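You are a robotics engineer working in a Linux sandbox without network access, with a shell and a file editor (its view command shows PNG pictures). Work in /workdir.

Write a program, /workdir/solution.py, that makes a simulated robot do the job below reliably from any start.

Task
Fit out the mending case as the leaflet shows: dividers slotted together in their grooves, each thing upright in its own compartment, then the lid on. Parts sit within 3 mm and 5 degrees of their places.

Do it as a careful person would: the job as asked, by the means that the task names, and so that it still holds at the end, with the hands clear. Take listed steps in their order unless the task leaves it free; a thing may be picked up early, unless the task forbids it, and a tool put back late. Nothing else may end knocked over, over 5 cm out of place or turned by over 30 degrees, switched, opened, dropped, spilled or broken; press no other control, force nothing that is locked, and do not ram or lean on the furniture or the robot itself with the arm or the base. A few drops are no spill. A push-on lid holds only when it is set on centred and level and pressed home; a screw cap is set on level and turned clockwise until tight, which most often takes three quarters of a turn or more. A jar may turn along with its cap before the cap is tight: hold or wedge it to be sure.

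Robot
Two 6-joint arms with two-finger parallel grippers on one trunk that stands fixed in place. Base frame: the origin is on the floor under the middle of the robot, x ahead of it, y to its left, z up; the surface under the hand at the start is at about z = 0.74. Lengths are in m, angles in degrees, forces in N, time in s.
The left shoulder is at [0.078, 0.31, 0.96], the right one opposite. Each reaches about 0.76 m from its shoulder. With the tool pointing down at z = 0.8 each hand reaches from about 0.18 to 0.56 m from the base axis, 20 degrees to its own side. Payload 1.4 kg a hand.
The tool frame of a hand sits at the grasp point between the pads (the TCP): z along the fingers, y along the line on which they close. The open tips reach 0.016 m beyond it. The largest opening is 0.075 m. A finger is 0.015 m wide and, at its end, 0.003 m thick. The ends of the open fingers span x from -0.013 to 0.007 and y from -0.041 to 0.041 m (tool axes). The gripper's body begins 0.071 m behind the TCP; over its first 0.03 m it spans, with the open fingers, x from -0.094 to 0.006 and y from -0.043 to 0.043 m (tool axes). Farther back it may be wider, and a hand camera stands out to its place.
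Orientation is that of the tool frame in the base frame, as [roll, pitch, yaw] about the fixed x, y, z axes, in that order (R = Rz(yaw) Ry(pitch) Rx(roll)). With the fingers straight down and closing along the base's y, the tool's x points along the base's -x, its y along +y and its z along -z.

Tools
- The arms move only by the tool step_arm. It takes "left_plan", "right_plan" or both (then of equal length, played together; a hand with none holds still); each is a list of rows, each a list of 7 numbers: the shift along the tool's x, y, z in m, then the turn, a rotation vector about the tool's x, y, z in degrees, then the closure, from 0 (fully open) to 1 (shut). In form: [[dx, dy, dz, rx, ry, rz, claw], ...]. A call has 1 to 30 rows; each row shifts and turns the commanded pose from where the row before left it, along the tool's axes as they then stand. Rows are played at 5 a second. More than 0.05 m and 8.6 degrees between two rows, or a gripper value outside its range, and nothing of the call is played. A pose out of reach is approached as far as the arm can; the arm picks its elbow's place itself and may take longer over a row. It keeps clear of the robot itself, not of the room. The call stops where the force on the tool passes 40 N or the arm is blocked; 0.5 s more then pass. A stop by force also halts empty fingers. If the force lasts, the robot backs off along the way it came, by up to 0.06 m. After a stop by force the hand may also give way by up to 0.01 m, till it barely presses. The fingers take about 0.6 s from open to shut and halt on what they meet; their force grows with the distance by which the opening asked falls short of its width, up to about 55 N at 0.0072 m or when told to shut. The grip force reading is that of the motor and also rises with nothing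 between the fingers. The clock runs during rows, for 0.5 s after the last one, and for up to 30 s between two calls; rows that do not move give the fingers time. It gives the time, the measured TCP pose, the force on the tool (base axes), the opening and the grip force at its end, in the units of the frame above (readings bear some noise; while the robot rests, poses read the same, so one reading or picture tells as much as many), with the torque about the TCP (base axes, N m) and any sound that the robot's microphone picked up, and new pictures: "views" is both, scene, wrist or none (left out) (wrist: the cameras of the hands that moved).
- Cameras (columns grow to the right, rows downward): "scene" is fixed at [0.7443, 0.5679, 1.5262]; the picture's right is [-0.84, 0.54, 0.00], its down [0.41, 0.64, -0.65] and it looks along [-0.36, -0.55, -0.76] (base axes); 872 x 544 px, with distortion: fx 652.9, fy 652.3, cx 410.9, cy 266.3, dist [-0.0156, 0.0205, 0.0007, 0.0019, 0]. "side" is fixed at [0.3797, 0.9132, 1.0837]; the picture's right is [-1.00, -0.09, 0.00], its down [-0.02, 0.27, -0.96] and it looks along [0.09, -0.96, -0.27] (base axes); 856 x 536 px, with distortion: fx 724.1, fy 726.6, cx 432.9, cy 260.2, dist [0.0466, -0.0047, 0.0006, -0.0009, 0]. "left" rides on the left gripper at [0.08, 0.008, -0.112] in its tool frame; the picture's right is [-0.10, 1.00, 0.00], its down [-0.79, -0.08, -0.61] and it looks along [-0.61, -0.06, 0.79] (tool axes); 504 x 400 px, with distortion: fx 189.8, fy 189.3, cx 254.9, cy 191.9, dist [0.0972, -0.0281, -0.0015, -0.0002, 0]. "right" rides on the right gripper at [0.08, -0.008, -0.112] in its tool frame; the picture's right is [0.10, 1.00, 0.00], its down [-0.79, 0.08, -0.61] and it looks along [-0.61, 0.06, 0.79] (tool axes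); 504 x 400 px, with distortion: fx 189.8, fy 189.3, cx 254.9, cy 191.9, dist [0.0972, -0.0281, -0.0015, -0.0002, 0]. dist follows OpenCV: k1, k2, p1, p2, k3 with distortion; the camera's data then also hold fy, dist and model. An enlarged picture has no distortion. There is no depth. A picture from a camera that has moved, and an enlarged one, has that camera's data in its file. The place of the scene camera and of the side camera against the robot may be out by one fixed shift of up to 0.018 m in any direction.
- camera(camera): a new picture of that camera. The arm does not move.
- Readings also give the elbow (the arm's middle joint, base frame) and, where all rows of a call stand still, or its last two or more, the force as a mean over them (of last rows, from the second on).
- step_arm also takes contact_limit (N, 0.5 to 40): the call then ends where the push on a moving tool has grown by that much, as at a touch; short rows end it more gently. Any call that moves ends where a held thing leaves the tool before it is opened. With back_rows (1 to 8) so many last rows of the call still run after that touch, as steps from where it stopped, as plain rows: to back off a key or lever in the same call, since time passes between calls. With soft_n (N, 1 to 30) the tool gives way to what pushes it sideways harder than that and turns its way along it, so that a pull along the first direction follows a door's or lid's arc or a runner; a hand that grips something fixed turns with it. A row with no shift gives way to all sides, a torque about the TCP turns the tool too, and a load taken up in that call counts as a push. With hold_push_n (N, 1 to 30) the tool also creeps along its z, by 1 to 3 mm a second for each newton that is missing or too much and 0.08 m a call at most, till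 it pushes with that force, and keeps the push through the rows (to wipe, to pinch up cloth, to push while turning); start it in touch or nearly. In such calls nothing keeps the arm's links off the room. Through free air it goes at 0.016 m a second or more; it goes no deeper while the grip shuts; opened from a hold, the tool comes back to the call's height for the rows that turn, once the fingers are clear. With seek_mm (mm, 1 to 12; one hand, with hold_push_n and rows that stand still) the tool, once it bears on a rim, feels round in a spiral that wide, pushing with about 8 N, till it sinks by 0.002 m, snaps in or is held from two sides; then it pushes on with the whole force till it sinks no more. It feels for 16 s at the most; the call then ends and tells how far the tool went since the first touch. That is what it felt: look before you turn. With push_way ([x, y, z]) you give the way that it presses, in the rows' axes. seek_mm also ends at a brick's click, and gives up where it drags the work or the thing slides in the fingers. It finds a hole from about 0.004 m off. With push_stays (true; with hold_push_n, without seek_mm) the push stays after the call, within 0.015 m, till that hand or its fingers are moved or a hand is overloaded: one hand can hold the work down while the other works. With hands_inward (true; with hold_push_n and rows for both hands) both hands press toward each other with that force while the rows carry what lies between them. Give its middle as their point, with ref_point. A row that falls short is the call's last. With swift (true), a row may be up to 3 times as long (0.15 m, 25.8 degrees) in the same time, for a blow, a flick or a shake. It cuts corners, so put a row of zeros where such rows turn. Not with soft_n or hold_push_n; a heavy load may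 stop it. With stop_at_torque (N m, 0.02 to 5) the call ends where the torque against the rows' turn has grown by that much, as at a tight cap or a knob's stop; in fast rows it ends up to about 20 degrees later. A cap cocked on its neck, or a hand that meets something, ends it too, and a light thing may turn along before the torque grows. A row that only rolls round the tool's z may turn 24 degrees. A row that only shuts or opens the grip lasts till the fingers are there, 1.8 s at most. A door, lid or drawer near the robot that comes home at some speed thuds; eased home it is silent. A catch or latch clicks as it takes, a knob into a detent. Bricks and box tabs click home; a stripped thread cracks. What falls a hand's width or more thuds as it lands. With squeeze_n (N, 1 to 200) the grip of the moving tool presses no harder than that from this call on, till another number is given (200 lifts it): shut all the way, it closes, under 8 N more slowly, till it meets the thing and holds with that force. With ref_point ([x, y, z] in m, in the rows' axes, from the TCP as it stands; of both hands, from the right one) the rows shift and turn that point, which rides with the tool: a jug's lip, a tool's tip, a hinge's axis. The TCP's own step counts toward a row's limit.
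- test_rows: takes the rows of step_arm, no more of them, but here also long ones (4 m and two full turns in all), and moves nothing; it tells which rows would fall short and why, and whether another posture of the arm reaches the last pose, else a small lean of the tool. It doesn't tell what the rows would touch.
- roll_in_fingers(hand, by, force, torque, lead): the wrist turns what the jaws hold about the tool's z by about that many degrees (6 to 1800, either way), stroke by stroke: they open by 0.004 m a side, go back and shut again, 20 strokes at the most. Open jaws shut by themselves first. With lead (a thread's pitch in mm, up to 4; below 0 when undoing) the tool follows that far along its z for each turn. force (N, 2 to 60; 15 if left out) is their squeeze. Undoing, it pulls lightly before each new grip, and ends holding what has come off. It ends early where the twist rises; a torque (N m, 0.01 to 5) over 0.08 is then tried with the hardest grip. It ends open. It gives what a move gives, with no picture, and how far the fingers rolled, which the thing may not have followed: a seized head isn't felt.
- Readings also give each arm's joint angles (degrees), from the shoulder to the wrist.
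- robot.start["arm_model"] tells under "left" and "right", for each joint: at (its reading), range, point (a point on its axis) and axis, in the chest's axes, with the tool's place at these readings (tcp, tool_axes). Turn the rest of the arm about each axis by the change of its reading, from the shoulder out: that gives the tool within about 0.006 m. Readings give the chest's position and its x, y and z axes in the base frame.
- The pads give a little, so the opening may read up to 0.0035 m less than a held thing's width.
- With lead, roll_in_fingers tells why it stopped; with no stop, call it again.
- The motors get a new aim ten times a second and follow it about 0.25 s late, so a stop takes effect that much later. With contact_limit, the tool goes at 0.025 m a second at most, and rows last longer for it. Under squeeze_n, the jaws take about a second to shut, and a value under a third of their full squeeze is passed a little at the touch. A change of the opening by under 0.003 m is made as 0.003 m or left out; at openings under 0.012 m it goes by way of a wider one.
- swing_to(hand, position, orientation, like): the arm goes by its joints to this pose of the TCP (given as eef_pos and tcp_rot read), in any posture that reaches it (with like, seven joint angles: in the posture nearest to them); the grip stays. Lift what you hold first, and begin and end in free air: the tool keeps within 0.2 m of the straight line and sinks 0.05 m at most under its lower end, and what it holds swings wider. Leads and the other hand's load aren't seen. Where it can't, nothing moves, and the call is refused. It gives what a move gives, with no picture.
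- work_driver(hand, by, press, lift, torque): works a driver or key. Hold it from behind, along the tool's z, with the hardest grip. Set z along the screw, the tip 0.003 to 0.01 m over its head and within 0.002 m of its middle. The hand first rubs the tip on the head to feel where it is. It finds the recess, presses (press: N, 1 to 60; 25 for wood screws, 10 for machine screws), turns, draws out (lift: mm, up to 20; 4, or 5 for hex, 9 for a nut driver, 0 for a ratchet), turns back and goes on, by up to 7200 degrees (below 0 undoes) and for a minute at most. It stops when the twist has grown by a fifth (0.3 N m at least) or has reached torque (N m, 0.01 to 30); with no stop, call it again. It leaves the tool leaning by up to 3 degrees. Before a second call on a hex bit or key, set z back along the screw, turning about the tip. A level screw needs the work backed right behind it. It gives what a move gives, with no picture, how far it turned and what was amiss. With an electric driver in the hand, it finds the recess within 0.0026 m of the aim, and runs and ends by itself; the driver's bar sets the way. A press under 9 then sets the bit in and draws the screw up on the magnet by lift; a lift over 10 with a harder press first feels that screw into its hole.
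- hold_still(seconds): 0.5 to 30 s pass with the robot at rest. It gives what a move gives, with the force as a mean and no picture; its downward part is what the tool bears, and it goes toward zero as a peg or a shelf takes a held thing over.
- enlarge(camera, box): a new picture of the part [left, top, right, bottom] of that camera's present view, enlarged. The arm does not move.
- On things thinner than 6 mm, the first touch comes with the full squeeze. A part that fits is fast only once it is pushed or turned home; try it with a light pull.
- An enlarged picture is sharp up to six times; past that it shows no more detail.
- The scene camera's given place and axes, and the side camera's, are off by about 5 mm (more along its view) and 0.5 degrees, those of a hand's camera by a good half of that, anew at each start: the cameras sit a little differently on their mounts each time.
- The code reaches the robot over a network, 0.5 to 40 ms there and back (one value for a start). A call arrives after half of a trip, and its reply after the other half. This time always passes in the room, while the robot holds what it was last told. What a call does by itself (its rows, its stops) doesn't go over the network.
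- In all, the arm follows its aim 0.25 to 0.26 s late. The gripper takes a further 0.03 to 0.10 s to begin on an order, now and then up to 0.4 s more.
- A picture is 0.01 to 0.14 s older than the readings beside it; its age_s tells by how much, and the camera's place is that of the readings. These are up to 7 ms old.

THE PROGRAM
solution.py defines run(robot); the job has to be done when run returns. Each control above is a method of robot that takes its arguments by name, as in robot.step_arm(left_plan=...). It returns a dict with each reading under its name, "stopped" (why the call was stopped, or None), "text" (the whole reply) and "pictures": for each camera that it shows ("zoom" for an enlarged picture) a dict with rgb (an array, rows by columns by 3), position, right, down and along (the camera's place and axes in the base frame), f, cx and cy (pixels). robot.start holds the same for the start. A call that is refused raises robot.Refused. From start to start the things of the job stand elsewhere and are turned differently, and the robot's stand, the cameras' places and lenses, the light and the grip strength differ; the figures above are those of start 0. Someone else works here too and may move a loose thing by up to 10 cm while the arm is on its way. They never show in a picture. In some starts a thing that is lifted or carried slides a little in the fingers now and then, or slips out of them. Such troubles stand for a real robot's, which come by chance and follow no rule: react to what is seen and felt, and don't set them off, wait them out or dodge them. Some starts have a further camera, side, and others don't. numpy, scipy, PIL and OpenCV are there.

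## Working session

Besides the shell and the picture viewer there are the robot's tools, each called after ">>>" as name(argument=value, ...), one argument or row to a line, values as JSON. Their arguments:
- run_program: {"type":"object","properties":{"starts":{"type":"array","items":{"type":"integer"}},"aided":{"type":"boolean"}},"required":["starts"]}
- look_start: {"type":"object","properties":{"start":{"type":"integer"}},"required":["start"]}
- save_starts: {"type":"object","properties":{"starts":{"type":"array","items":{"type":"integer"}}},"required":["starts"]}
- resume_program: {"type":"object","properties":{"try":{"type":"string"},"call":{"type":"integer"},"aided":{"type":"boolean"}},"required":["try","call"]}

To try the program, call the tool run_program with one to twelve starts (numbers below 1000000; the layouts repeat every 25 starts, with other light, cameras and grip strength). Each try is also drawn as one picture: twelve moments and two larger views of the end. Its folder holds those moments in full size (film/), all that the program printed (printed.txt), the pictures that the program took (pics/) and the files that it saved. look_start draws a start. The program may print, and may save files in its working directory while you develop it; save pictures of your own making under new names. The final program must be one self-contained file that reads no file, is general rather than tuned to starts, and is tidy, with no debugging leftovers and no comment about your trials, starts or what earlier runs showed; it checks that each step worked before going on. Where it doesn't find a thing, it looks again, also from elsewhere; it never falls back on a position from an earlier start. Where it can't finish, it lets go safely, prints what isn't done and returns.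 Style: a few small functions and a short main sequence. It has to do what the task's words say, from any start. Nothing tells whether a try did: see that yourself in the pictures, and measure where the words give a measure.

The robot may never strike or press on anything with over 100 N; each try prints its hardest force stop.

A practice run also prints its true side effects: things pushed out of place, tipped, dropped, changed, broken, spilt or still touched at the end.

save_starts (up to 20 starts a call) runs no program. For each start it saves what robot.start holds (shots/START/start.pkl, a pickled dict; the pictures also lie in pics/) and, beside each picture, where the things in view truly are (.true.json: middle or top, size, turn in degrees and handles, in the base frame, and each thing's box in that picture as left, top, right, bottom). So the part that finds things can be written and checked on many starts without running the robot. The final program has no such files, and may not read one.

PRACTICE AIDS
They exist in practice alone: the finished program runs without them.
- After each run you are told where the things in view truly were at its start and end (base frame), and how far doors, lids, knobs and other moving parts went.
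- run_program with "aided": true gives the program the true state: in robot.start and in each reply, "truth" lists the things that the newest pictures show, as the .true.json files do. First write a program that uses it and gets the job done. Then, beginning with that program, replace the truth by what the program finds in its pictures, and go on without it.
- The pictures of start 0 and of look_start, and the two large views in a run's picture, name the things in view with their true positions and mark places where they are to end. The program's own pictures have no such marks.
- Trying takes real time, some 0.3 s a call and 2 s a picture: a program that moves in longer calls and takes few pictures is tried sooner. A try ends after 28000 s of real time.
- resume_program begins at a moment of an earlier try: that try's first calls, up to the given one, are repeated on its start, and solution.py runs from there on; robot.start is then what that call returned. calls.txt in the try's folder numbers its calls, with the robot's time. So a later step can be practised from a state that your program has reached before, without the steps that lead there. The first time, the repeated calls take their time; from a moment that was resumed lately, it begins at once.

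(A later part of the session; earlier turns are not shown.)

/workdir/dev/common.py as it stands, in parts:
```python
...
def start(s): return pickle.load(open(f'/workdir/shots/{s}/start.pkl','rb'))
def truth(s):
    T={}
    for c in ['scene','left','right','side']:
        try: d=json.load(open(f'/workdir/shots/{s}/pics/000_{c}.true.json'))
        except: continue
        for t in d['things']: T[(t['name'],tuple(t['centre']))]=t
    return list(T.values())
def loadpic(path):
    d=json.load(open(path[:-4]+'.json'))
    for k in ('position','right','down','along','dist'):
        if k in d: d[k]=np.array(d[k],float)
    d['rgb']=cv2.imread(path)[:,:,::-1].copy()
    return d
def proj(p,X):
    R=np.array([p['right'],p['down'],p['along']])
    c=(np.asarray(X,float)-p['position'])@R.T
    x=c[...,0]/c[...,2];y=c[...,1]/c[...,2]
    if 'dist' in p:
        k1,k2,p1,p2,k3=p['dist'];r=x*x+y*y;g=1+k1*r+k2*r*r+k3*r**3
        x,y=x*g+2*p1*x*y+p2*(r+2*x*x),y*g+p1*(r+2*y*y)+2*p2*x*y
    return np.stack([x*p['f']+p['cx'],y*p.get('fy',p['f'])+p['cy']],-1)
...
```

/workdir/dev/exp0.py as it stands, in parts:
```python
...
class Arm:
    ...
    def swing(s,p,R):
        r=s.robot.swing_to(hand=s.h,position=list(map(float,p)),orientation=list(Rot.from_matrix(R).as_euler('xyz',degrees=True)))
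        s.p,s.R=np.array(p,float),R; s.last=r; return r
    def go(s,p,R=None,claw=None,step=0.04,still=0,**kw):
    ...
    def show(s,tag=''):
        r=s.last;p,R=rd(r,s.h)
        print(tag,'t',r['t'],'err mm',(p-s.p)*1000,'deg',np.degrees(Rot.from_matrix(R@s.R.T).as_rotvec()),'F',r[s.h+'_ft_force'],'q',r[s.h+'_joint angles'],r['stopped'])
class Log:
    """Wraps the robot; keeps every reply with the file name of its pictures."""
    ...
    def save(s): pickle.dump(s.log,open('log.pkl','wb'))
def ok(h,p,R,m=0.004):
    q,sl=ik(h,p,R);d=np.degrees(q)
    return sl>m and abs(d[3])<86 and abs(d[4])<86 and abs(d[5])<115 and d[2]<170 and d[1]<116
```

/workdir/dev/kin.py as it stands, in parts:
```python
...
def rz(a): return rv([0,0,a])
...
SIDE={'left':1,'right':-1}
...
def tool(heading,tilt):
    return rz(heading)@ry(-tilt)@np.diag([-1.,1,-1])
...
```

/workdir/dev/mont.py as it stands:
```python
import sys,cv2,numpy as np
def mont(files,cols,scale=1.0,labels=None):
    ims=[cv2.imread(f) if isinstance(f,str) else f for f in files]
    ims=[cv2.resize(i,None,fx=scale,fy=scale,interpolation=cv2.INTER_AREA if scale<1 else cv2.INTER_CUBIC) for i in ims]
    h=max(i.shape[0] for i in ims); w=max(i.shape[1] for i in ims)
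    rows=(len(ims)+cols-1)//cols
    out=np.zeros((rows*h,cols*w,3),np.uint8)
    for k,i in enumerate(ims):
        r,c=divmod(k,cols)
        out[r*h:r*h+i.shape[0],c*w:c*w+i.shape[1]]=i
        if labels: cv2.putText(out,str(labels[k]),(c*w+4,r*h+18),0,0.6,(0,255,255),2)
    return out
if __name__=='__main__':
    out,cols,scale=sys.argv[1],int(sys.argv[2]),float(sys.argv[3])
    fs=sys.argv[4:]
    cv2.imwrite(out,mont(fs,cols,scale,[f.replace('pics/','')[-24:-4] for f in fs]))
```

View /workdir/view/a.png

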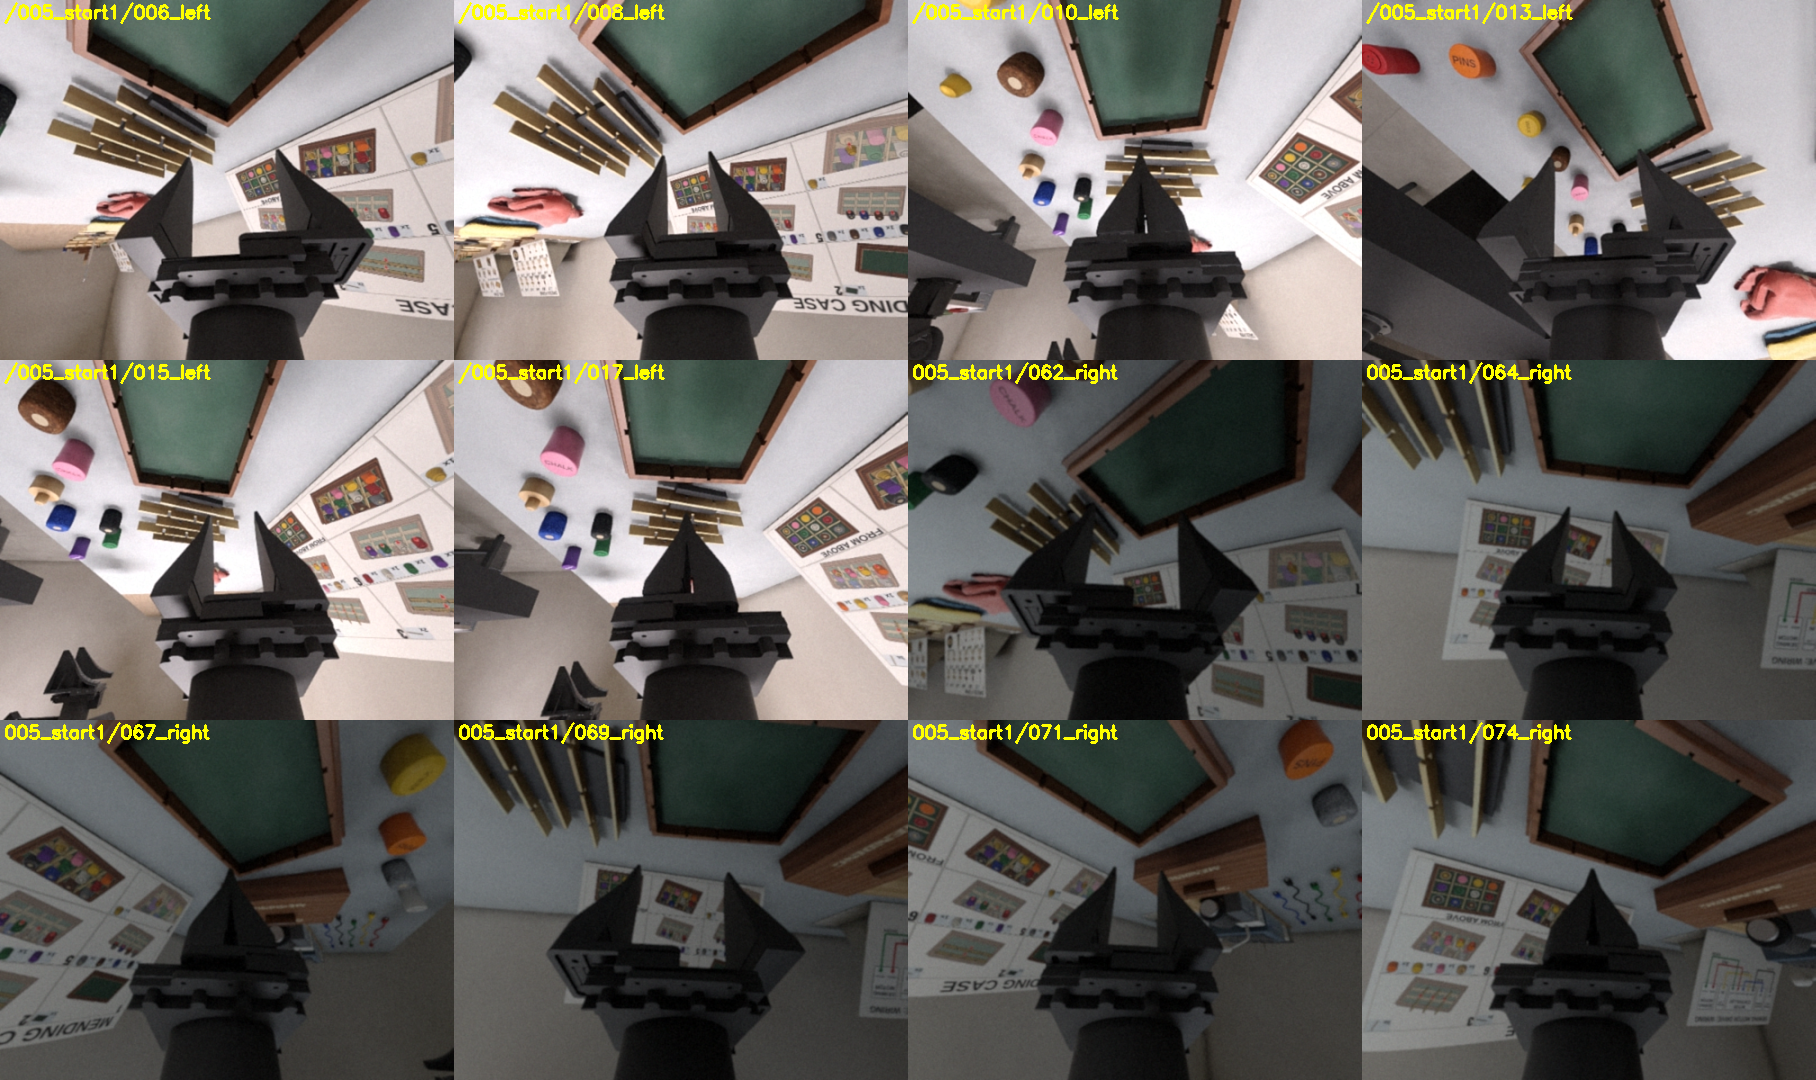

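```bash
cd /workdir; cat > solution.py <<'E'
import sys,os
sys.path.insert(0,'/workdir/dev')
from exp0 import *
from common import proj
def zoom(robot,cam,pic,P,half):
    uv=proj(pic,P); d=np.linalg.norm(np.array(P)-pic['position']); r=half*pic['f']/d
    H,W=pic['rgb'].shape[:2]
    b=[max(0,uv[0]-r*1.6),max(0,uv[1]-r),min(W,uv[0]+r*1.6),min(H,uv[1]+r)]
    if b[2]-b[0]<20 or b[3]-b[1]<20: return
    robot.enlarge(camera=cam,box=[int(v) for v in b])
def run(robot):
    robot=Log(robot)
    A={h:Arm(robot,h) for h in SIDE}
    T=robot.start['truth']
    case=[t for t in T if t['name']=='mending case'][0]
    C=np.array(case['centre'])
    D=np.mean([t['centre'] for t in T if 'divider' in t['name']],0)
    for h in SIDE: A[h].swing([0.22,0.55*SIDE[h],1.0],tool(0,0))
    for cam in ['scene','side']:
        pic=robot.start['pictures'][cam]
        zoom(robot,cam,pic,C,0.11);zoom(robot,cam,pic,D,0.08);zoom(robot,cam,pic,C+[0,0.25,0.02],0.14)
    a=A['left']
    a.swing([0.42,0.15,0.92],tool(-0.4,0.1))
    for p,hd in [(C+[0.03,0,0.05],-0.4),(C+[0.,-0.07,0.05],-1.4)]:
        a.go(p,tool(hd,0.2),still=2)
        robot.camera(camera='left')
        robot.enlarge(camera='left',box=[100,0,400,240])
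        robot.enlarge(camera='left',box=[190,90,320,190])
        robot.enlarge(camera='left',box=[210,150,300,220])
    a.go([*(C[:2]+[0.0,0.06]),0.86],tool(-0.4,0.1),claw=1,still=3)
    robot.enlarge(camera='left',box=[210,150,300,220])
    for cam in ['scene','side']:
        zoom(robot,cam,robot.start['pictures'][cam],a.p+[0,0,0.05],0.1)
    a.go([*(C[:2]+[0.0,0.06]),0.762],step=0.02);a.show('in')
    for i in range(8):
        a.go(a.p+[0.0,0.02,0],step=0.005,contact_limit=20);a.show('push')
    a.go(a.p+[0,-0.01,0.0]);a.go(a.p+[0,0,0.1])
    robot.save()
E
python3 - <<'E'
import sys; sys.path.insert(0,'/workdir/dev')
from common import *
for s in [4,9,3,18,0]:
    print(s,[(t['name'],t['centre'][:2]) for t in truth(s) if 'div' not in t['name']])
E
```

```text
4 [('mending case', [0.544, 0.174]), ('grey darning wool', [0.437, -0.028]), ('brown darning wool', [0.339, 0.497]), ('blue darning wool', [0.635, -0.172]), ('black darning wool', [0.38, 0.128]), ('red button tube', [0.373, 0.213]), ('white button tube', [0.38, 0.447]), ('green button tube', [0.432, -0.115]), ('purple needle case', [0.304, 0.146]), ('orange pin pot', [0.383, 0.277]), ('yellow beeswax block', [0.374, 0.352])]
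9 [('mending case', [0.53, 0.158]), ('grey darning wool', [0.458, 0.307]), ('brown darning wool', [0.334, 0.278]), ('blue darning wool', [0.287, -0.027]), ('black darning wool', [0.434, -0.193]), ('red button tube', [0.304, 0.049]), ('white button tube', [0.272, 0.241]), ('green button tube', [0.586, -0.195]), ('purple needle case', [0.268, 0.302]), ('orange pin pot', [0.354, -0.092]), ('yellow beeswax block', [0.263, 0.445])]
3 [('mending case', [0.511, 0.23]), ('grey darning wool', [0.337, 0.208]), ('brown darning wool', [0.297, 0.395]), ('blue darning wool', [0.291, 0.062]), ('black darning wool', [0.329, -0.093]), ('red button tube', [0.34, 0.497]), ('white button tube', [0.529, 0.377]), ('green button tube', [0.352, 0.026]), ('purple needle case', [0.403, 0.087]), ('orange pin pot', [0.334, 0.139]), ('yellow beeswax block', [0.248, 0.174])]
18 [('mending case', [0.5, 0.029]), ('grey darning wool', [0.311, 0.359]), ('brown darning wool', [0.276, 0.201]), ('blue darning wool', [0.32, -0.257]), ('black darning wool', [0.385, 0.142]), ('red button tube', [0.256, -0.106]), ('white button tube', [0.352, 0.204]), ('green button tube', [0.386, -0.225]), ('purple needle case', [0.289, 0.076]), ('orange pin pot', [0.294, 0.135]), ('yellow beeswax block', [0.349, 0.273])]
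0 [('mending case', [0.512, 0.07]), ('grey darning wool', [0.65, 0.055]), ('brown darning wool', [0.271, 0.381]), ('blue darning wool', [0.323, -0.127]), ('black darning wool', [0.644, 0.172]), ('red button tube', [0.406, 0.357]), ('white button tube', [0.355, 0.288]), ('green button tube', [0.31, 0.13]), ('purple needle case', [0.372, 0.112]), ('orange pin pot', [0.377, 0.172]), ('yellow beeswax block', [0.317, -0.004])]
```

```bash
cd /workdir; python3 - <<'E'
s=open('solution.py').read()
i=s.index("    a.go([*(C[:2]+[0.0,0.06]),0.762]")
s=s[:i]+'''    W=C[:2]+[-0.068,0]
    a.go([*W,0.83],tool(-np.pi/2,0),claw=0.5,still=3);a.show('above')
    robot.camera(camera='left')
    a.go([*W,0.776],step=0.01,contact_limit=15);a.show('down')
    a.go(a.p,claw=1,still=4);a.show('grip');print(a.last['left_gripper_width'],a.last['left_grasp_force'])
    robot.camera(camera='left')
    for i in range(4):
        a.go(a.p+[0.02,0.0,0],step=0.005);a.show('push');print(a.last['truth'][0])
    robot.camera(camera='left')
    a.go(a.p,claw=0.5,still=3);a.go(a.p+[0,0,0.1])
    robot.save()
'''
open('solution.py','w').write(s)
E
```

```text
(no output)
```

>>> run_program(
  starts=[18],
  aided=true,
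)

```text
start 18: the program ran to its end; ended at 27 s after 35 calls; force stops 0; side effects: none; picture: runs/006_start18/film.png
truly, at the start (base frame, m): mending case middle [0.5, 0.029, 0.754], turned -91.0 degrees; long divider middle [0.543, -0.162, 0.757], turned -176.0 degrees; long divider middle [0.548, -0.232, 0.757], turned -176.0 degrees; short divider middle [0.541, -0.127, 0.757], turned -176.0 degrees; short divider middle [0.546, -0.197, 0.757], turned -176.0 degrees; short divider middle [0.551, -0.267, 0.757], turned -176.0 degrees; grey darning wool middle [0.311, 0.359, 0.761], turned 25.0 degrees; brown darning wool middle [0.276, 0.201, 0.761], turned -161.0 degrees; blue darning wool middle [0.32, -0.257, 0.761], turned 124.0 degrees; black darning wool middle [0.385, 0.142, 0.761], turned 106.0 degrees; red button tube middle [0.256, -0.106, 0.762], turned -55.0 degrees; white button tube middle [0.352, 0.204, 0.762], turned 26.0 degrees; green button tube middle [0.386, -0.225, 0.762], turned 104.0 degrees; purple needle case middle [0.289, 0.076, 0.763], turned -26.0 degrees; orange pin pot middle [0.294, 0.135, 0.758], turned -32.0 degrees; yellow beeswax block middle [0.349, 0.273, 0.757], turned -139.0 degrees
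truly, at the end (base frame, m): mending case middle [0.5, 0.029, 0.754], turned -91.0 degrees; long divider middle [0.543, -0.162, 0.757], turned -176.0 degrees; long divider middle [0.548, -0.232, 0.757], turned -176.0 degrees; short divider middle [0.541, -0.127, 0.757], turned -176.0 degrees; short divider middle [0.546, -0.197, 0.757], turned -176.0 degrees; short divider middle [0.551, -0.267, 0.757], turned -176.0 degrees; grey darning wool middle [0.311, 0.359, 0.761], turned 25.0 degrees; brown darning wool middle [0.276, 0.201, 0.761], turned -161.0 degrees; blue darning wool middle [0.32, -0.257, 0.761], turned 124.0 degrees; black darning wool middle [0.385, 0.142, 0.761], turned 106.0 degrees; red button tube middle [0.256, -0.106, 0.762], turned -55.0 degrees; white button tube middle [0.352, 0.204, 0.762], turned 26.0 degrees; green button tube middle [0.386, -0.225, 0.762], turned 104.0 degrees; purple needle case middle [0.289, 0.076, 0.763], turned -26.0 degrees; orange pin pot middle [0.294, 0.135, 0.758], turned -32.0 degrees; yellow beeswax block middle [0.349, 0.273, 0.757], turned -139.0 degrees
above t 13.7 err mm [-13.6  -4.2   9.8] deg [-0.09 -0.04 46.7 ] F [-1.3, 1.2, 0.8] q [38.0, 58.0, 0.0, 50.2, 71.7, 90.0, -5.3] None
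down t 16.4 err mm [-14.5  -3.8  10.4] deg [ 0.  -0.  46.6] F [-5.1, 4.0, 0.7] q [38.1, 60.8, 0.0, 57.2, 62.0, 90.0, -5.3] None
grip t 18.2 err mm [-12.8  -2.9  10.6] deg [-0.04 -0.69 46.6 ] F [0.8, -0.1, 0.7] q [38.1, 60.5, 0.0, 57.6, 61.5, 90.6, -5.3] None
0.0 39.3
push t 19.7 err mm [-21.5  10.7  11.2] deg [ 0.07 -0.42 46.7 ] F [-0.2, -0.4, 0.7] q [36.0, 60.9, 0.0, 56.8, 62.1, 90.4, -7.4] None
{'name': 'mending case', 'centre': [0.5, 0.029, 0.754], 'size': [0.216, 0.156, 0.028], 'yaw': -91.0, 'tilt': 0, 'foot_top_z': [0.74, 0.768]}
push t 21.3 err mm [-28.2  24.3  10.7] deg [ 0.01 -0.55 46.6 ] F [-4.4, 3.3, 0.8] q [33.8, 61.8, 0.0, 55.2, 62.7, 90.4, -9.6] None
{'name': 'mending case', 'centre': [0.5, 0.029, 0.754], 'size': [0.216, 0.156, 0.028], 'yaw': -91.0, 'tilt': 0, 'foot_top_z': [0.74, 0.768]}
push t 22.8 err mm [-34.7  38.   11.1] deg [ 0.12 -0.28 46.5 ] F [4.1, -2.1, -0.9] q [31.6, 63.4, 0.0, 52.0, 64.5, 90.3, -11.9] None
{'name': 'mending case', 'centre': [0.5, 0.029, 0.754], 'size': [0.216, 0.156, 0.028], 'yaw': -91.0, 'tilt': 0, 'foot_top_z': [0.74, 0.768]}
push t 24.1 err mm [-40.8  53.4  10.8] deg [ 0.22 -0.24 46.5 ] F [-2.9, 2.6, 0.4] q [29.3, 65.1, 0.0, 48.8, 66.1, 90.3, -14.2] None
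{'name': 'mending case', 'centre': [0.5, 0.029, 0.754], 'size': [0.216, 0.156, 0.028], 'yaw': -91.0, 'tilt': 0, 'foot_top_z': [0.74, 0.768]}
```

```bash
cd /workdir; python3 - <<'E'
import pickle
L=pickle.load(open('runs/006_start18/log.pkl','rb'))
for i,(n,kw,r) in enumerate(L):
    if n in('step_arm','swing_to'):
        print(i,n,len(kw.get('left_plan',[])),r['stopped'],[l for l in r['text'].split('\n') if not l.startswith(('left_','right_','chest','t:'))],[k for k in r if not k.startswith(('left_','right_','chest'))] if i==15 else '')
E
ls runs/006_start18/pics/*zoom.png | tr '\n' ' '; python3 dev/mont.py view/a.png 3 0.72 runs/006_start18/pics/*zoom.png
```

```text
1 swing_to 0 None [] 
2 swing_to 0 None [] 
9 swing_to 0 None [] 
10 step_arm 8 None ["left hand out of reach, approached as far as the arm can: row 6 (row 6: the arm can't take that pose from this posture; short by 0.015 m and 0.0 degrees)", "left joints allow a turn about the tool's z of: [30.0, -20.0]"] 
15 step_arm 10 None ["left hand out of reach, approached as far as the arm can: row 2 (row 2: the arm can't take that pose from this posture; short by 0.006 m and 4.0 degrees)", "left joints allow a turn about the tool's z of: [120.0, -120.0]"] ['stopped', 'text', 't', 'left hand out of reach, approached as far as the arm can', "left joints allow a turn about the tool's z of", 'truth', 'pictures']
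20 step_arm 11 None ["left joints allow a turn about the tool's z of: [170.0, -70.0]"] 
24 step_arm 12 None ["left joints allow a turn about the tool's z of: [110.0, -120.0]"] 
26 step_arm 6 None ["left joints allow a turn about the tool's z of: [110.0, -120.0]"] 
27 step_arm 5 None ["left joints allow a turn about the tool's z of: [110.0, -120.0]"] 
29 step_arm 5 None ["left joints allow a turn about the tool's z of: [110.0, -130.0]"] 
30 step_arm 5 None ["left joints allow a turn about the tool's z of: [110.0, -130.0]"] 
31 step_arm 5 None ["left joints allow a turn about the tool's z of: [110.0, -130.0]"] 
32 step_arm 4 None ["left joints allow a turn about the tool's z of: [100.0, -130.0]"] 
34 step_arm 4 None ["left joints allow a turn about the tool's z of: [100.0, -130.0]"] 
35 step_arm 3 None ["left joints allow a turn about the tool's z of: [100.0, 0.0]"] 
runs/006_start18/pics/003_zoom.png runs/006_start18/pics/004_zoom.png runs/006_start18/pics/005_zoom.png runs/006_start18/pics/006_zoom.png runs/006_start18/pics/007_zoom.png runs/006_start18/pics/008_zoom.png runs/006_start18/pics/013_zoom.png runs/006_start18/pics/014_zoom.png runs/006_start18/pics/015_zoom.png runs/006_start18/pics/018_zoom.png runs/006_start18/pics/019_zoom.png runs/006_start18/pics/020_zoom.png runs/006_start18/pics/023_zoom.png runs/006_start18/pics/024_zoom.png runs/006_start18/pics/025_zoom.png 
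```

View /workdir/view/a.png

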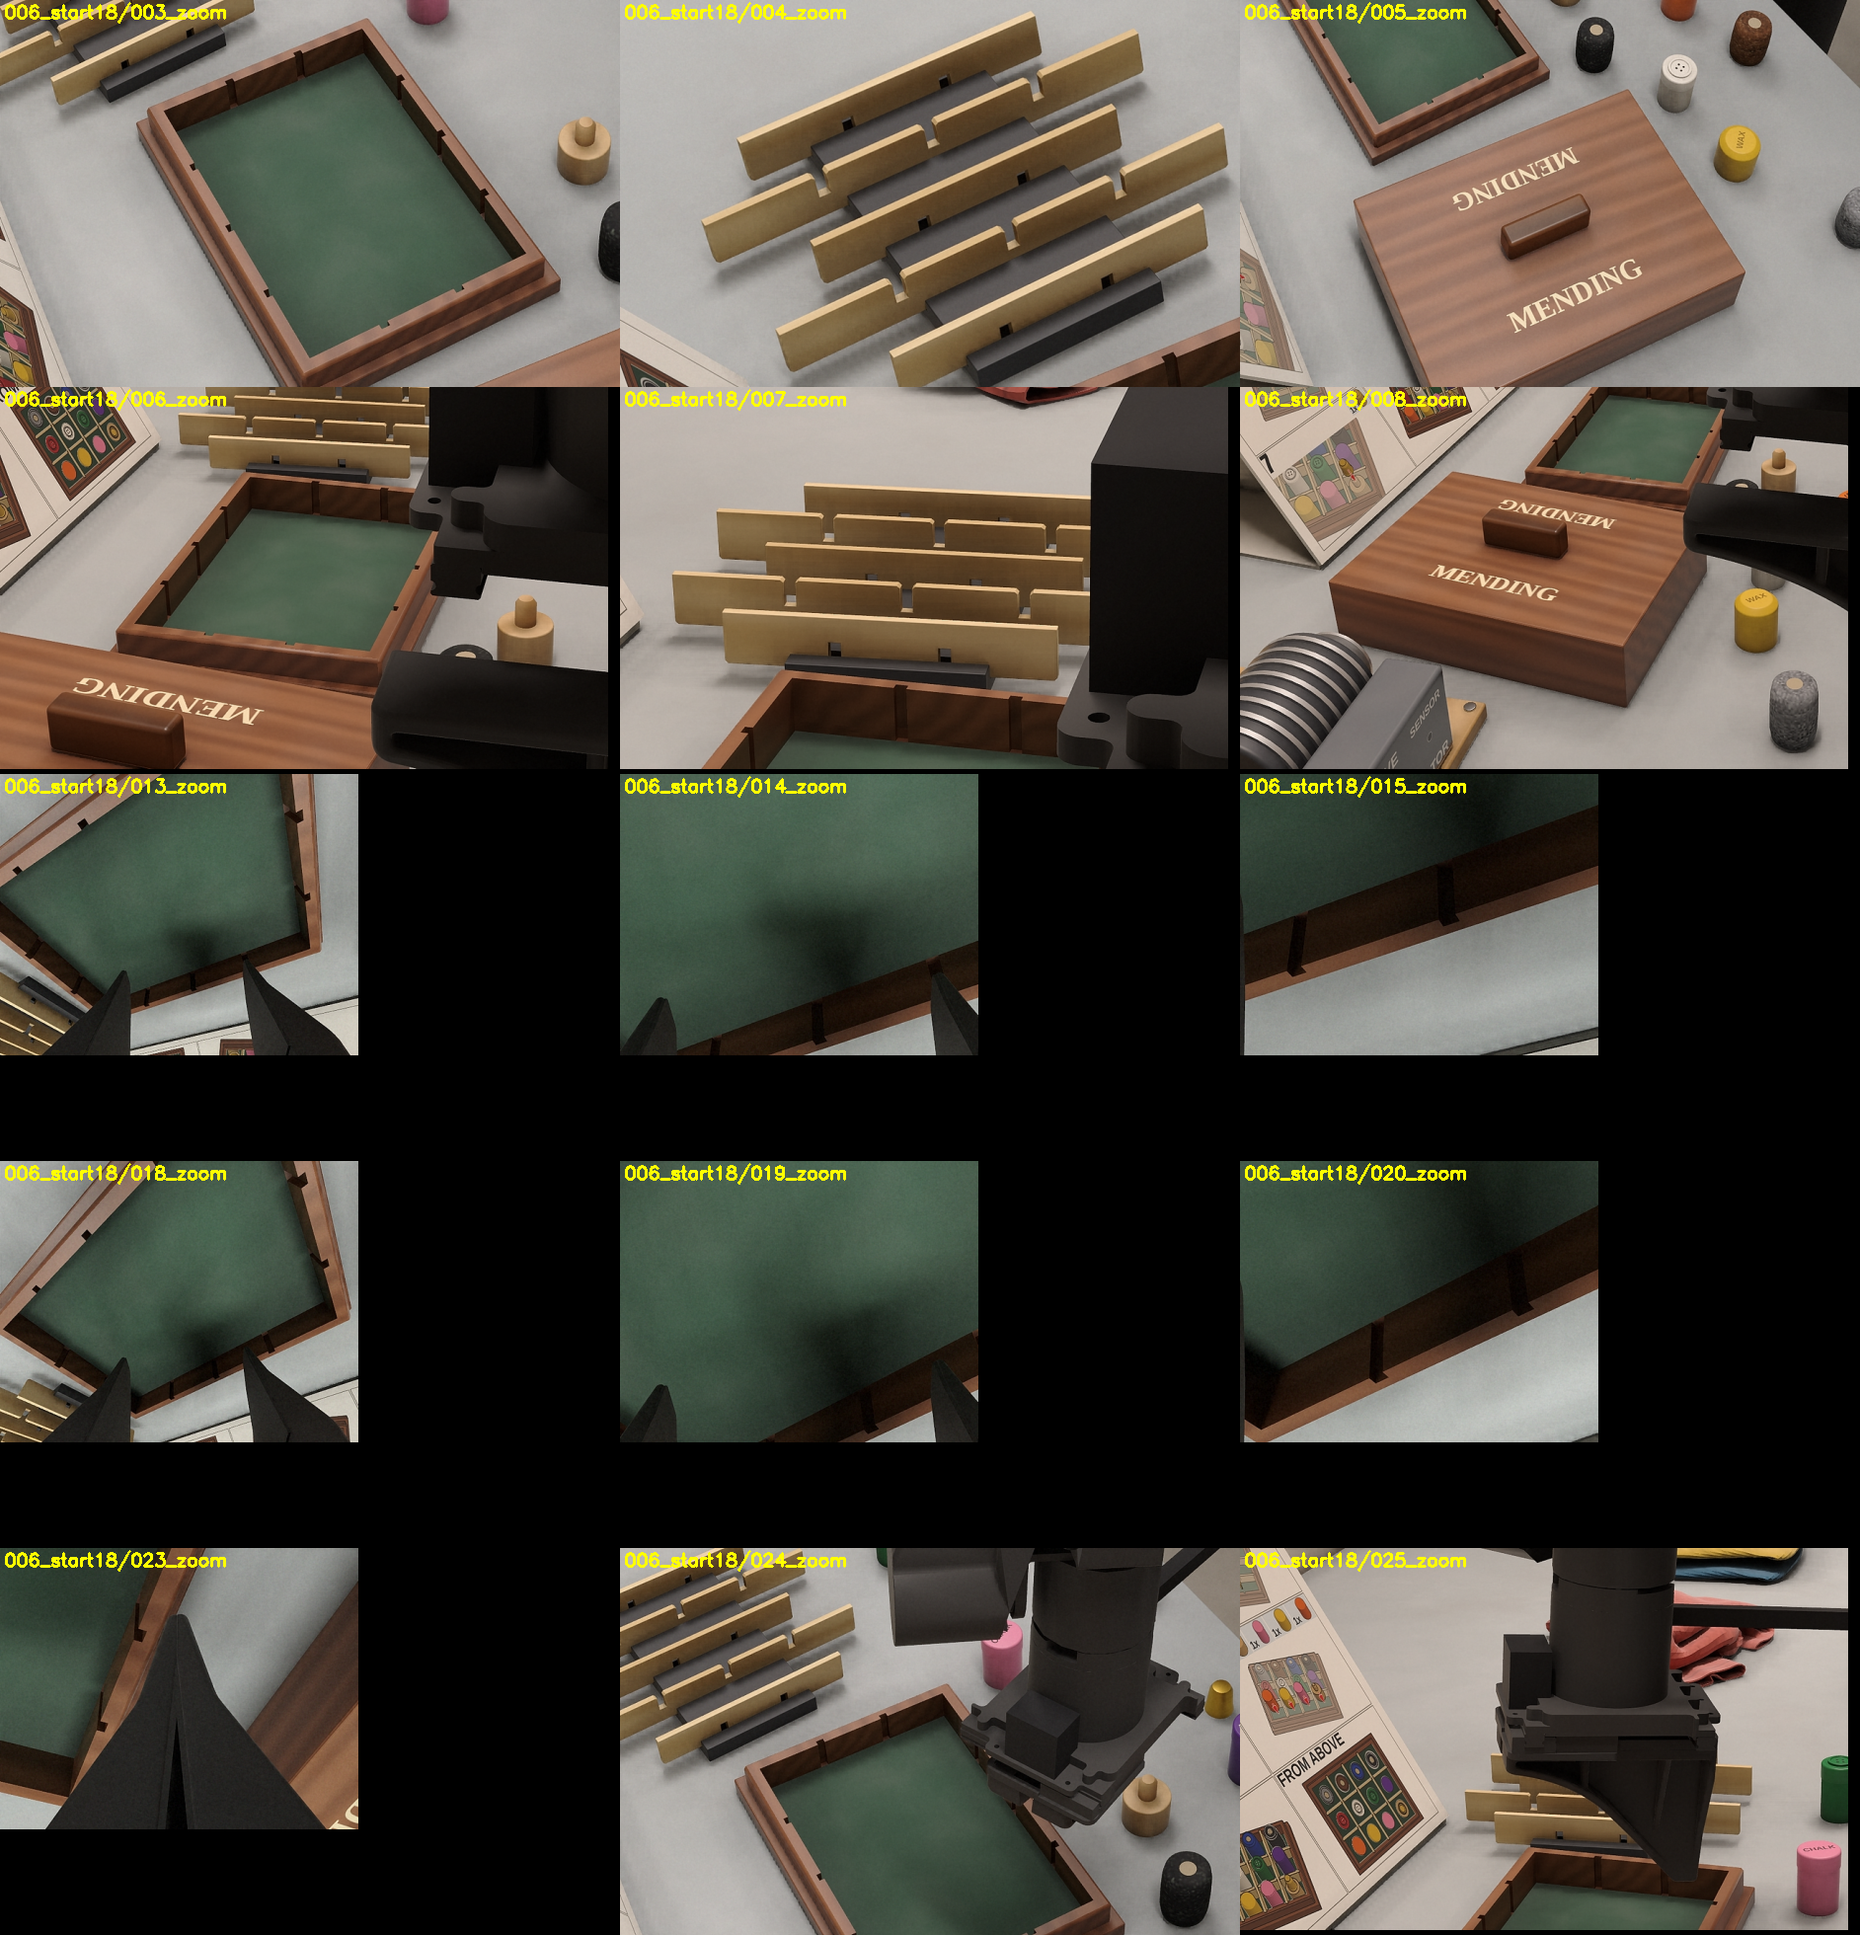

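```bash
cd /workdir; cat > solution.py <<'E'
import sys,os
sys.path.insert(0,'/workdir/dev')
from exp0 import *
def run(robot):
    robot=Log(robot)
    A={h:Arm(robot,h) for h in SIDE}
    T=robot.start['truth']
    case=[t for t in T if t['name']=='mending case'][0]
    C=np.array(case['centre'])
    A['right'].swing([0.22,-0.55,1.0],tool(0,0))
    a=A['left']
    W=C[:2]+[-0.068,0.02]
    a.swing([*W,0.88],tool(-np.pi/2,0.15))
    a.go([*W,0.82],claw=0.4,still=3);a.show('above')
    robot.camera(camera='left')
    a.go([*W,0.774],step=0.01,contact_limit=15);a.show('down')
    a.go(a.p,claw=1,still=4);a.show('grip');print(a.last['left_gripper_width'],a.last['left_grasp_force'])
    robot.camera(camera='left')
    for i in range(4):
        print(ok('left',a.p+[0.02,0,0],a.R))
        a.go(a.p+[0.02,0.0,0],step=0.005);a.show('push');print(a.last['truth'][0])
    robot.camera(camera='left')
    for i in range(5):
        a.go(a.p,rz(0.14)@a.R,step=0.005);a.show('turn');print(robot.camera(camera='left')['truth'][0])
    a.go(a.p,claw=0.5,still=3);a.go(a.p+[0,0,0.06])
    robot.save()
E
```

```text
(no output)
```

>>> run_program(
  starts=[18],
  aided=true,
)

```text
start 18: the program ran to its end; ended at 22 s after 24 calls; force stops 0; side effects: none; picture: runs/007_start18/film.png
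truly, at the start (base frame, m): mending case middle [0.5, 0.029, 0.754], turned -91.0 degrees; long divider middle [0.543, -0.162, 0.757], turned -176.0 degrees; long divider middle [0.548, -0.232, 0.757], turned -176.0 degrees; short divider middle [0.541, -0.127, 0.757], turned -176.0 degrees; short divider middle [0.546, -0.197, 0.757], turned -176.0 degrees; short divider middle [0.551, -0.267, 0.757], turned -176.0 degrees; grey darning wool middle [0.311, 0.359, 0.761], turned 25.0 degrees; brown darning wool middle [0.276, 0.201, 0.761], turned -161.0 degrees; blue darning wool middle [0.32, -0.257, 0.761], turned 124.0 degrees; black darning wool middle [0.385, 0.142, 0.761], turned 106.0 degrees; red button tube middle [0.256, -0.106, 0.762], turned -55.0 degrees; white button tube middle [0.352, 0.204, 0.762], turned 26.0 degrees; green button tube middle [0.386, -0.225, 0.762], turned 104.0 degrees; purple needle case middle [0.289, 0.076, 0.763], turned -26.0 degrees; orange pin pot middle [0.294, 0.135, 0.758], turned -32.0 degrees; yellow beeswax block middle [0.349, 0.273, 0.757], turned -139.0 degrees
truly, at the end (base frame, m): mending case middle [0.58, 0.067, 0.754], turned -52.0 degrees; long divider middle [0.543, -0.162, 0.757], turned -176.0 degrees; long divider middle [0.548, -0.232, 0.757], turned -176.0 degrees; short divider middle [0.541, -0.127, 0.757], turned -176.0 degrees; short divider middle [0.546, -0.197, 0.757], turned -176.0 degrees; short divider middle [0.551, -0.267, 0.757], turned -176.0 degrees; grey darning wool middle [0.311, 0.359, 0.761], turned 25.0 degrees; brown darning wool middle [0.276, 0.201, 0.761], turned -161.0 degrees; blue darning wool middle [0.32, -0.257, 0.761], turned 124.0 degrees; black darning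 wool middle [0.385, 0.142, 0.761], turned 106.0 degrees; red button tube middle [0.256, -0.106, 0.762], turned -55.0 degrees; white button tube middle [0.352, 0.204, 0.762], turned 26.0 degrees; green button tube middle [0.386, -0.225, 0.762], turned 104.0 degrees; purple needle case middle [0.289, 0.076, 0.763], turned -26.0 degrees; orange pin pot middle [0.294, 0.135, 0.758], turned -32.0 degrees; yellow beeswax block middle [0.349, 0.273, 0.757], turned -139.0 degrees
.9, 83.1, -54.4] None
0.0076 50.6
True
push t 10.2 err mm [-6.7 -0.2  1.8] deg [ 0.5   0.79 -0.32] F [-3.5, 1.9, -0.1] q [35.0, 54.2, 0.0, 71.5, 50.3, 83.0, -55.0] None
{'name': 'mending case', 'centre': [0.512, 0.03, 0.754], 'size': [0.216, 0.156, 0.028], 'yaw': -89.0, 'tilt': 0, 'foot_top_z': [0.74, 0.768]}
True
push t 11.8 err mm [-5.8 -0.5  1.6] deg [ 0.59  0.69 -0.1 ] F [-2.9, 0.8, 1.1] q [33.7, 58.6, 0.0, 63.1, 54.4, 82.9, -56.1] None
{'name': 'mending case', 'centre': [0.533, 0.03, 0.754], 'size': [0.216, 0.156, 0.028], 'yaw': -89.0, 'tilt': 0, 'foot_top_z': [0.74, 0.768]}
True
push t 13.3 err mm [-6.1  0.2  1.3] deg [ 0.59  0.59 -0.09] F [-4.2, 2.4, 0.2] q [32.4, 63.4, 0.0, 53.8, 59.1, 82.9, -57.4] None
{'name': 'mending case', 'centre': [0.553, 0.03, 0.754], 'size': [0.216, 0.156, 0.028], 'yaw': -89.0, 'tilt': 0, 'foot_top_z': [0.74, 0.768]}
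True
push t 14.6 err mm [-5.7  0.4  1.8] deg [ 0.59  0.69 -0.1 ] F [-8.9, 4.4, 0.3] q [31.2, 70.5, 0.0, 39.6, 66.4, 82.8, -58.6] None
{'name': 'mending case', 'centre': [0.573, 0.03, 0.754], 'size': [0.216, 0.156, 0.028], 'yaw': -89.0, 'tilt': 0, 'foot_top_z': [0.74, 0.768]}
turn t 15.6 err mm [-1.3 -4.7  2.3] deg [-0.19 -0.12 -2.11] F [5.4, -4.6, -0.2] q [31.2, 71.5, 0.0, 37.4, 65.7, 83.1, -52.6] None
{'name': 'mending case', 'centre': [0.58, 0.031, 0.754], 'size': [0.216, 0.156, 0.028], 'yaw': -83.0, 'tilt': 0, 'foot_top_z': [0.74, 0.768]}
turn t 16.6 err mm [-0.7 -5.8  2. ] deg [-0.19 -0.46 -2.28] F [5.6, -4.2, -0.4] q [31.1, 72.0, 0.0, 36.6, 64.8, 84.0, -44.7] None
{'name': 'mending case', 'centre': [0.582, 0.039, 0.754], 'size': [0.216, 0.156, 0.028], 'yaw': -76.0, 'tilt': 0, 'foot_top_z': [0.74, 0.768]}
turn t 17.5 err mm [-0.6 -5.8  1.9] deg [-0.37 -0.69 -2.59] F [0.9, -1.7, -0.3] q [30.9, 71.9, 0.0, 36.8, 63.7, 84.8, -37.3] None
{'name': 'mending case', 'centre': [0.582, 0.048, 0.754], 'size': [0.216, 0.156, 0.028], 'yaw': -68.0, 'tilt': 0, 'foot_top_z': [0.74, 0.768]}
turn t 18.5 err mm [ 0.  -7.6  1.7] deg [-0.54 -0.67 -2.64] F [-5.7, 2.4, 0.1] q [30.7, 72.7, 0.0, 35.1, 63.8, 85.6, -29.5] None
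{'name': 'mending case', 'centre': [0.582, 0.056, 0.754], 'size': [0.216, 0.156, 0.028], 'yaw': -60.0, 'tilt': 0, 'foot_top_z': [0.74, 0.768]}
turn t 19.4 err mm [ 0.5 -7.3  1.9] deg [-0.6  -0.86 -2.56] F [-3.1, 0.8, 0.5] q [30.4, 72.7, 0.0, 35.2, 63.1, 86.7, -21.7] None
{'name': 'mending case', 'centre': [0.58, 0.067, 0.754], 'size': [0.216, 0.156, 0.028], 'yaw': -52.0, 'tilt': 0, 'foot_top_z': [0.74, 0.768]}
```

```bash
cd /workdir; cat > dev/geo.py <<'E'
# development only: fit shape parameters to sharp pictures with plain gradient edges
import sys; sys.path.insert(0,'/workdir/dev')
from common import *; from kin import *
from scipy.optimize import least_squares
from scipy.ndimage import map_coordinates,gaussian_filter
def crop(path,box,k,out):
    im=cv2.imread(path)[box[1]:box[3],box[0]:box[2]]
    im=cv2.resize(im,None,fx=k,fy=k,interpolation=cv2.INTER_CUBIC)
    cv2.imwrite(out,im)
def fitshape(views,shape,x0,free=None,rng=(6,3,2),draw=None,dof6=True):
    """views: list of (pic,R,p,names). shape(x,campos_local)-> dict name -> Nx3 polyline samples"""
    x=np.array(x0,float);free=list(range(len(x))) if free is None else free
    poses=[(v[1].copy(),np.array(v[2],float)) for v in views]
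    for r in rng:
        obs=[]
        for (pic,_,_,names),(R,p) in zip(views,poses):
            g=gaussian_filter(np.sqrt(pic['rgb'].astype(float)+5),(0.7,0.7,0));o={}
            S=shape(x,R.T@(pic['position']-p))
            for n in names:
                uv=proj(pic,S[n]@R.T+p);t=np.gradient(uv,axis=0);t/=np.linalg.norm(t,axis=1)[:,None];nn=t[:,::-1]*[1,-1]
                s=np.arange(-r-1,r+1.01,0.25)
                pr=0
                for a in(-2,-1,0,1,2):
                    q=uv[:,None]+nn[:,None]*s[None,:,None]+t[:,None]*a
                    pr=pr+np.stack([map_coordinates(g[...,c],[q[...,1],q[...,0]],order=1) for c in range(3)],-1)
                d=np.linalg.norm(pr[:,8:]-pr[:,:-8],axis=2);k=d.argmax(1);off=s[4:-4][k]
                H,W=g.shape[:2];ok=(uv[:,0]>5)&(uv[:,0]<W-5)&(uv[:,1]>5)&(uv[:,1]<H-5)&(k>0)&(k<d.shape[1]-1)
                o[n]=(uv+nn*off[:,None],nn,ok)
            obs.append(o)
        def unpack(z):
            xx=x.copy();xx[free]+=z[:len(free)];z=z[len(free):].reshape(-1,6)
            return xx,[(rv(d[:3]*0.01)@R,p+d[3:]*1e-3) for d,(R,p) in zip(z,poses)]
        def res(z,per=False):
            xx,ps=unpack(z);out=[]
            for (pic,_,_,names),(R,p),o in zip(views,ps,obs):
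                S=shape(xx,R.T@(pic['position']-p))
                for n in names:
                    m,nn,ok=o[n];e=((proj(pic,S[n]@R.T+p)-m)*nn).sum(1)[ok];out.append(e)
                    if per and len(e): print(' ',n,len(e),'%.2f/%.2f'%(np.median(e),np.median(np.abs(e))),end='')
                if per: print()
            zz=z[len(free):].reshape(-1,6)
            return np.concatenate(out+[z[:len(free)]*0.02,(zz*([1,1,.05,.05,.05,.05] if dof6 else [5,5,.1,.2,.2,.2])).ravel()])
        z=least_squares(res,np.zeros(len(free)+6*len(views)),loss='cauchy',f_scale=max(0.5,r/6)).x
        if r==rng[-1]: res(z,True)
        x,poses=unpack(z)
    if draw:
        ims=[]
        for (pic,_,_,names),(R,p) in zip(views,poses):
            im=pic['rgb'][:,:,::-1].copy();S=shape(x,R.T@(pic['position']-p))
            for n in names:
                for u in proj(pic,S[n]@R.T+p): cv2.circle(im,(int(u[0]*16),int(u[1]*16)),12,(255,255,0),-1,cv2.LINE_AA,4)
            ims.append(im)
        from mont import mont
        cv2.imwrite(draw,mont(ims,2))
    return x,poses
def pnp(pic,X,uv,R,p):
    f=lambda z:np.r_[(proj(pic,np.array(X)@(rv(z[:3])@R).T+p+z[3:])-uv).ravel(),z[:2]*200]
    z=least_squares(f,np.zeros(6)).x
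    return rv(z[:3])@R,p+z[3:]
def line(a,b,n=25,m=0.06): return (np.array(a,float)+np.linspace(m,1-m,n)[:,None]*(np.array(b,float)-a))*1e-3
E
cat > dev/fitcase.py <<'E'
from geo import *
np.set_printoptions(precision=2,suppress=True,linewidth=200)
def shape(x,c):
    bx,by,hb,ox,oy,ch,cz,ix,iy,fz,top,gw,gd,px,py=x;S={}
    for nm,(a,b,z) in dict(b0=(bx,by,0),b1=(bx,by,hb),w0=(ox,oy,hb),w1=(ox,oy,top-cz),w2=(ox-ch,oy-ch,top),i1=(ix,iy,top),i0=(ix,iy,fz)).items():
        S[nm+'+x']=line([a,-b,z],[a,b,z]);S[nm+'-x']=line([-a,-b,z],[-a,b,z]);S[nm+'+y']=line([-a,b,z],[a,b,z]);S[nm+'-y']=line([-a,-b,z],[a,-b,z])
    for s,nm in((1,'+'),(-1,'-')):
        for k in(-1,0,1):
            for e in(-1,1): S[f'g{nm}y{k}{e}']=line([k*px+e*gw/2,s*iy,fz],[k*px+e*gw/2,s*iy,top],8,.15)
        for k in(-1,1):
            for e in(-1,1): S[f'g{nm}x{k}{e}']=line([s*ix,k*py/2+e*gw/2,fz],[s*ix,k*py/2+e*gw/2,top],8,.15)
    return S
x0=[108,78,12,103,73,1.5,1.5,94,64,6,28,5,3,48,44]
V=[]
pic=loadpic('runs/003_start1/pics/011_zoom.png')
R,p=pnp(pic,np.array([[94,64,28],[94,-64,28],[-94,-64,28],[-94,64,28],[-108,-78,0]])*1e-3,np.array([(407,66),(659,137),(466,434),(183,344),(484,514)]),rz(np.radians(-87)),np.array([.486,.066,.74]))
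V.append((pic,R,p,['b0-x','b0-y','b1-x','b1-y','w0-x','w0-y','w2+x','w2+y','i1+x','i1-x','i1+y','i1-y','i0+x','i0+y']+[f'g+x{k}1' for k in(-1,1)]+[f'g+x{k}-1' for k in(-1,1)]))
pic=loadpic('runs/006_start18/pics/003_zoom.png')
R,p=pnp(pic,np.array([[94,64,28],[94,-64,28],[-94,-64,28],[-94,64,28]])*1e-3,np.array([(165,111),(366,32),(533,258),(314,361)])/0.72,rz(np.radians(-91)),np.array([.5,.029,.74]))
V.append((pic,R,p,['b0-x','b1-x','b1+y','w0-x','w2+x','w2-y','i1+x','i1-x','i1+y','i1-y','i0+x','i0-y']+[f'g+x{k}{e}' for k in(-1,1) for e in(-1,1)]+[f'g-y{k}{e}' for k in(-1,0,1) for e in(-1,1)]))
pic=loadpic('runs/006_start18/pics/013_zoom.png')
print(pic['rgb'].shape,pic['f'])
x,ps=fitshape(V,shape,x0,free=[2,3,4,5,7,8,9,11,13,14],draw='view/a.png',rng=(5,3,2,2))
print(x)
for R,p in ps: print(np.degrees(Rot.from_matrix(R).as_rotvec()),p*1000)
E
python3 dev/fitcase.py
```

```text
(396, 504, 3) 329.4
  b0-x 25 0.02/0.02  b0-y 25 0.26/0.26  b1-x 25 -0.23/0.46  b1-y 25 -0.01/0.04  w0-x 25 -0.00/0.01  w0-y 25 -0.21/0.21  w2+x 25 -0.25/0.25  w2+y 25 -0.00/0.02  i1+x 25 0.26/0.26  i1-x 23 0.00/0.01  i1+y 22 -0.01/0.01  i1-y 22 0.03/0.04  i0+x 25 -0.01/0.01  i0+y 24 -0.02/0.02  g+x-11 8 0.01/0.24  g+x11 8 0.12/0.13  g+x-1-1 8 0.24/0.24  g+x1-1 7 -0.03/0.03
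  b0-x 19 -0.01/0.01  b1-x 21 -0.00/0.25  b1+y 24 0.50/0.50  w0-x 24 -0.04/0.04  w2+x 25 0.04/0.04  w2-y 25 1.03/1.03  i1+x 25 0.04/0.04  i1-x 24 0.22/0.22  i1+y 23 -0.22/0.22  i1-y 23 -0.22/0.22  i0+x 25 -0.23/0.23  i0-y 21 0.01/0.01  g+x-1-1 8 -0.03/0.12  g+x-11 7 -0.25/0.25  g+x1-1 8 -0.04/0.05  g+x11 8 -0.02/0.13  g-y-1-1 7 -0.24/0.24  g-y-11 8 0.03/0.03  g-y0-1 7 0.01/0.01  g-y01 8 -0.22/0.22  g-y1-1 7 -0.24/0.24  g-y11 7 0.02/0.23
  b0-x 25 -0.02/0.02  b0-y 25 0.24/0.24  b1-x 25 -0.30/0.45  b1-y 25 -0.02/0.02  w0-x 25 -0.01/0.01  w0-y 25 -0.24/0.24  w2+x 25 -0.27/0.27  w2+y 25 0.03/0.03  i1+x 25 0.23/0.23  i1-x 23 0.01/0.01  i1+y 22 0.01/0.01  i1-y 22 0.00/0.01  i0+x 25 -0.00/0.00  i0+y 24 -0.22/0.22  g+x-11 8 0.02/0.23  g+x11 8 0.15/0.15  g+x-1-1 8 0.26/0.26  g+x1-1 7 0.02/0.02
  b0-x 19 0.02/0.03  b1-x 21 -0.01/0.26  b1+y 24 0.51/0.51  w0-x 24 -0.21/0.21  w2+x 25 -0.02/0.03  w2-y 25 0.96/0.96  i1+x 25 0.21/0.21  i1-x 24 0.29/0.29  i1+y 22 -0.26/0.26  i1-y 23 -0.26/0.26  i0+x 25 -0.02/0.25  i0-y 21 -0.01/0.01  g+x-1-1 8 0.01/0.01  g+x-11 7 -0.23/0.23  g+x1-1 8 0.00/0.12  g+x11 8 0.01/0.01  g-y-1-1 7 -0.29/0.29  g-y-11 8 -0.03/0.04  g-y0-1 7 -0.01/0.02  g-y01 8 -0.14/0.14  g-y1-1 7 -0.24/0.24  g-y11 7 0.01/0.24
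[108.    78.    11.44 102.05  72.33   1.11   1.5   94.27  64.36   6.11  28.     4.87   3.    48.09  44.27]
[ -0.2   -0.04 -87.43] [491.56  57.27 749.05]
[  0.26   0.06 -91.71] [488.82  40.98 745.52]
```

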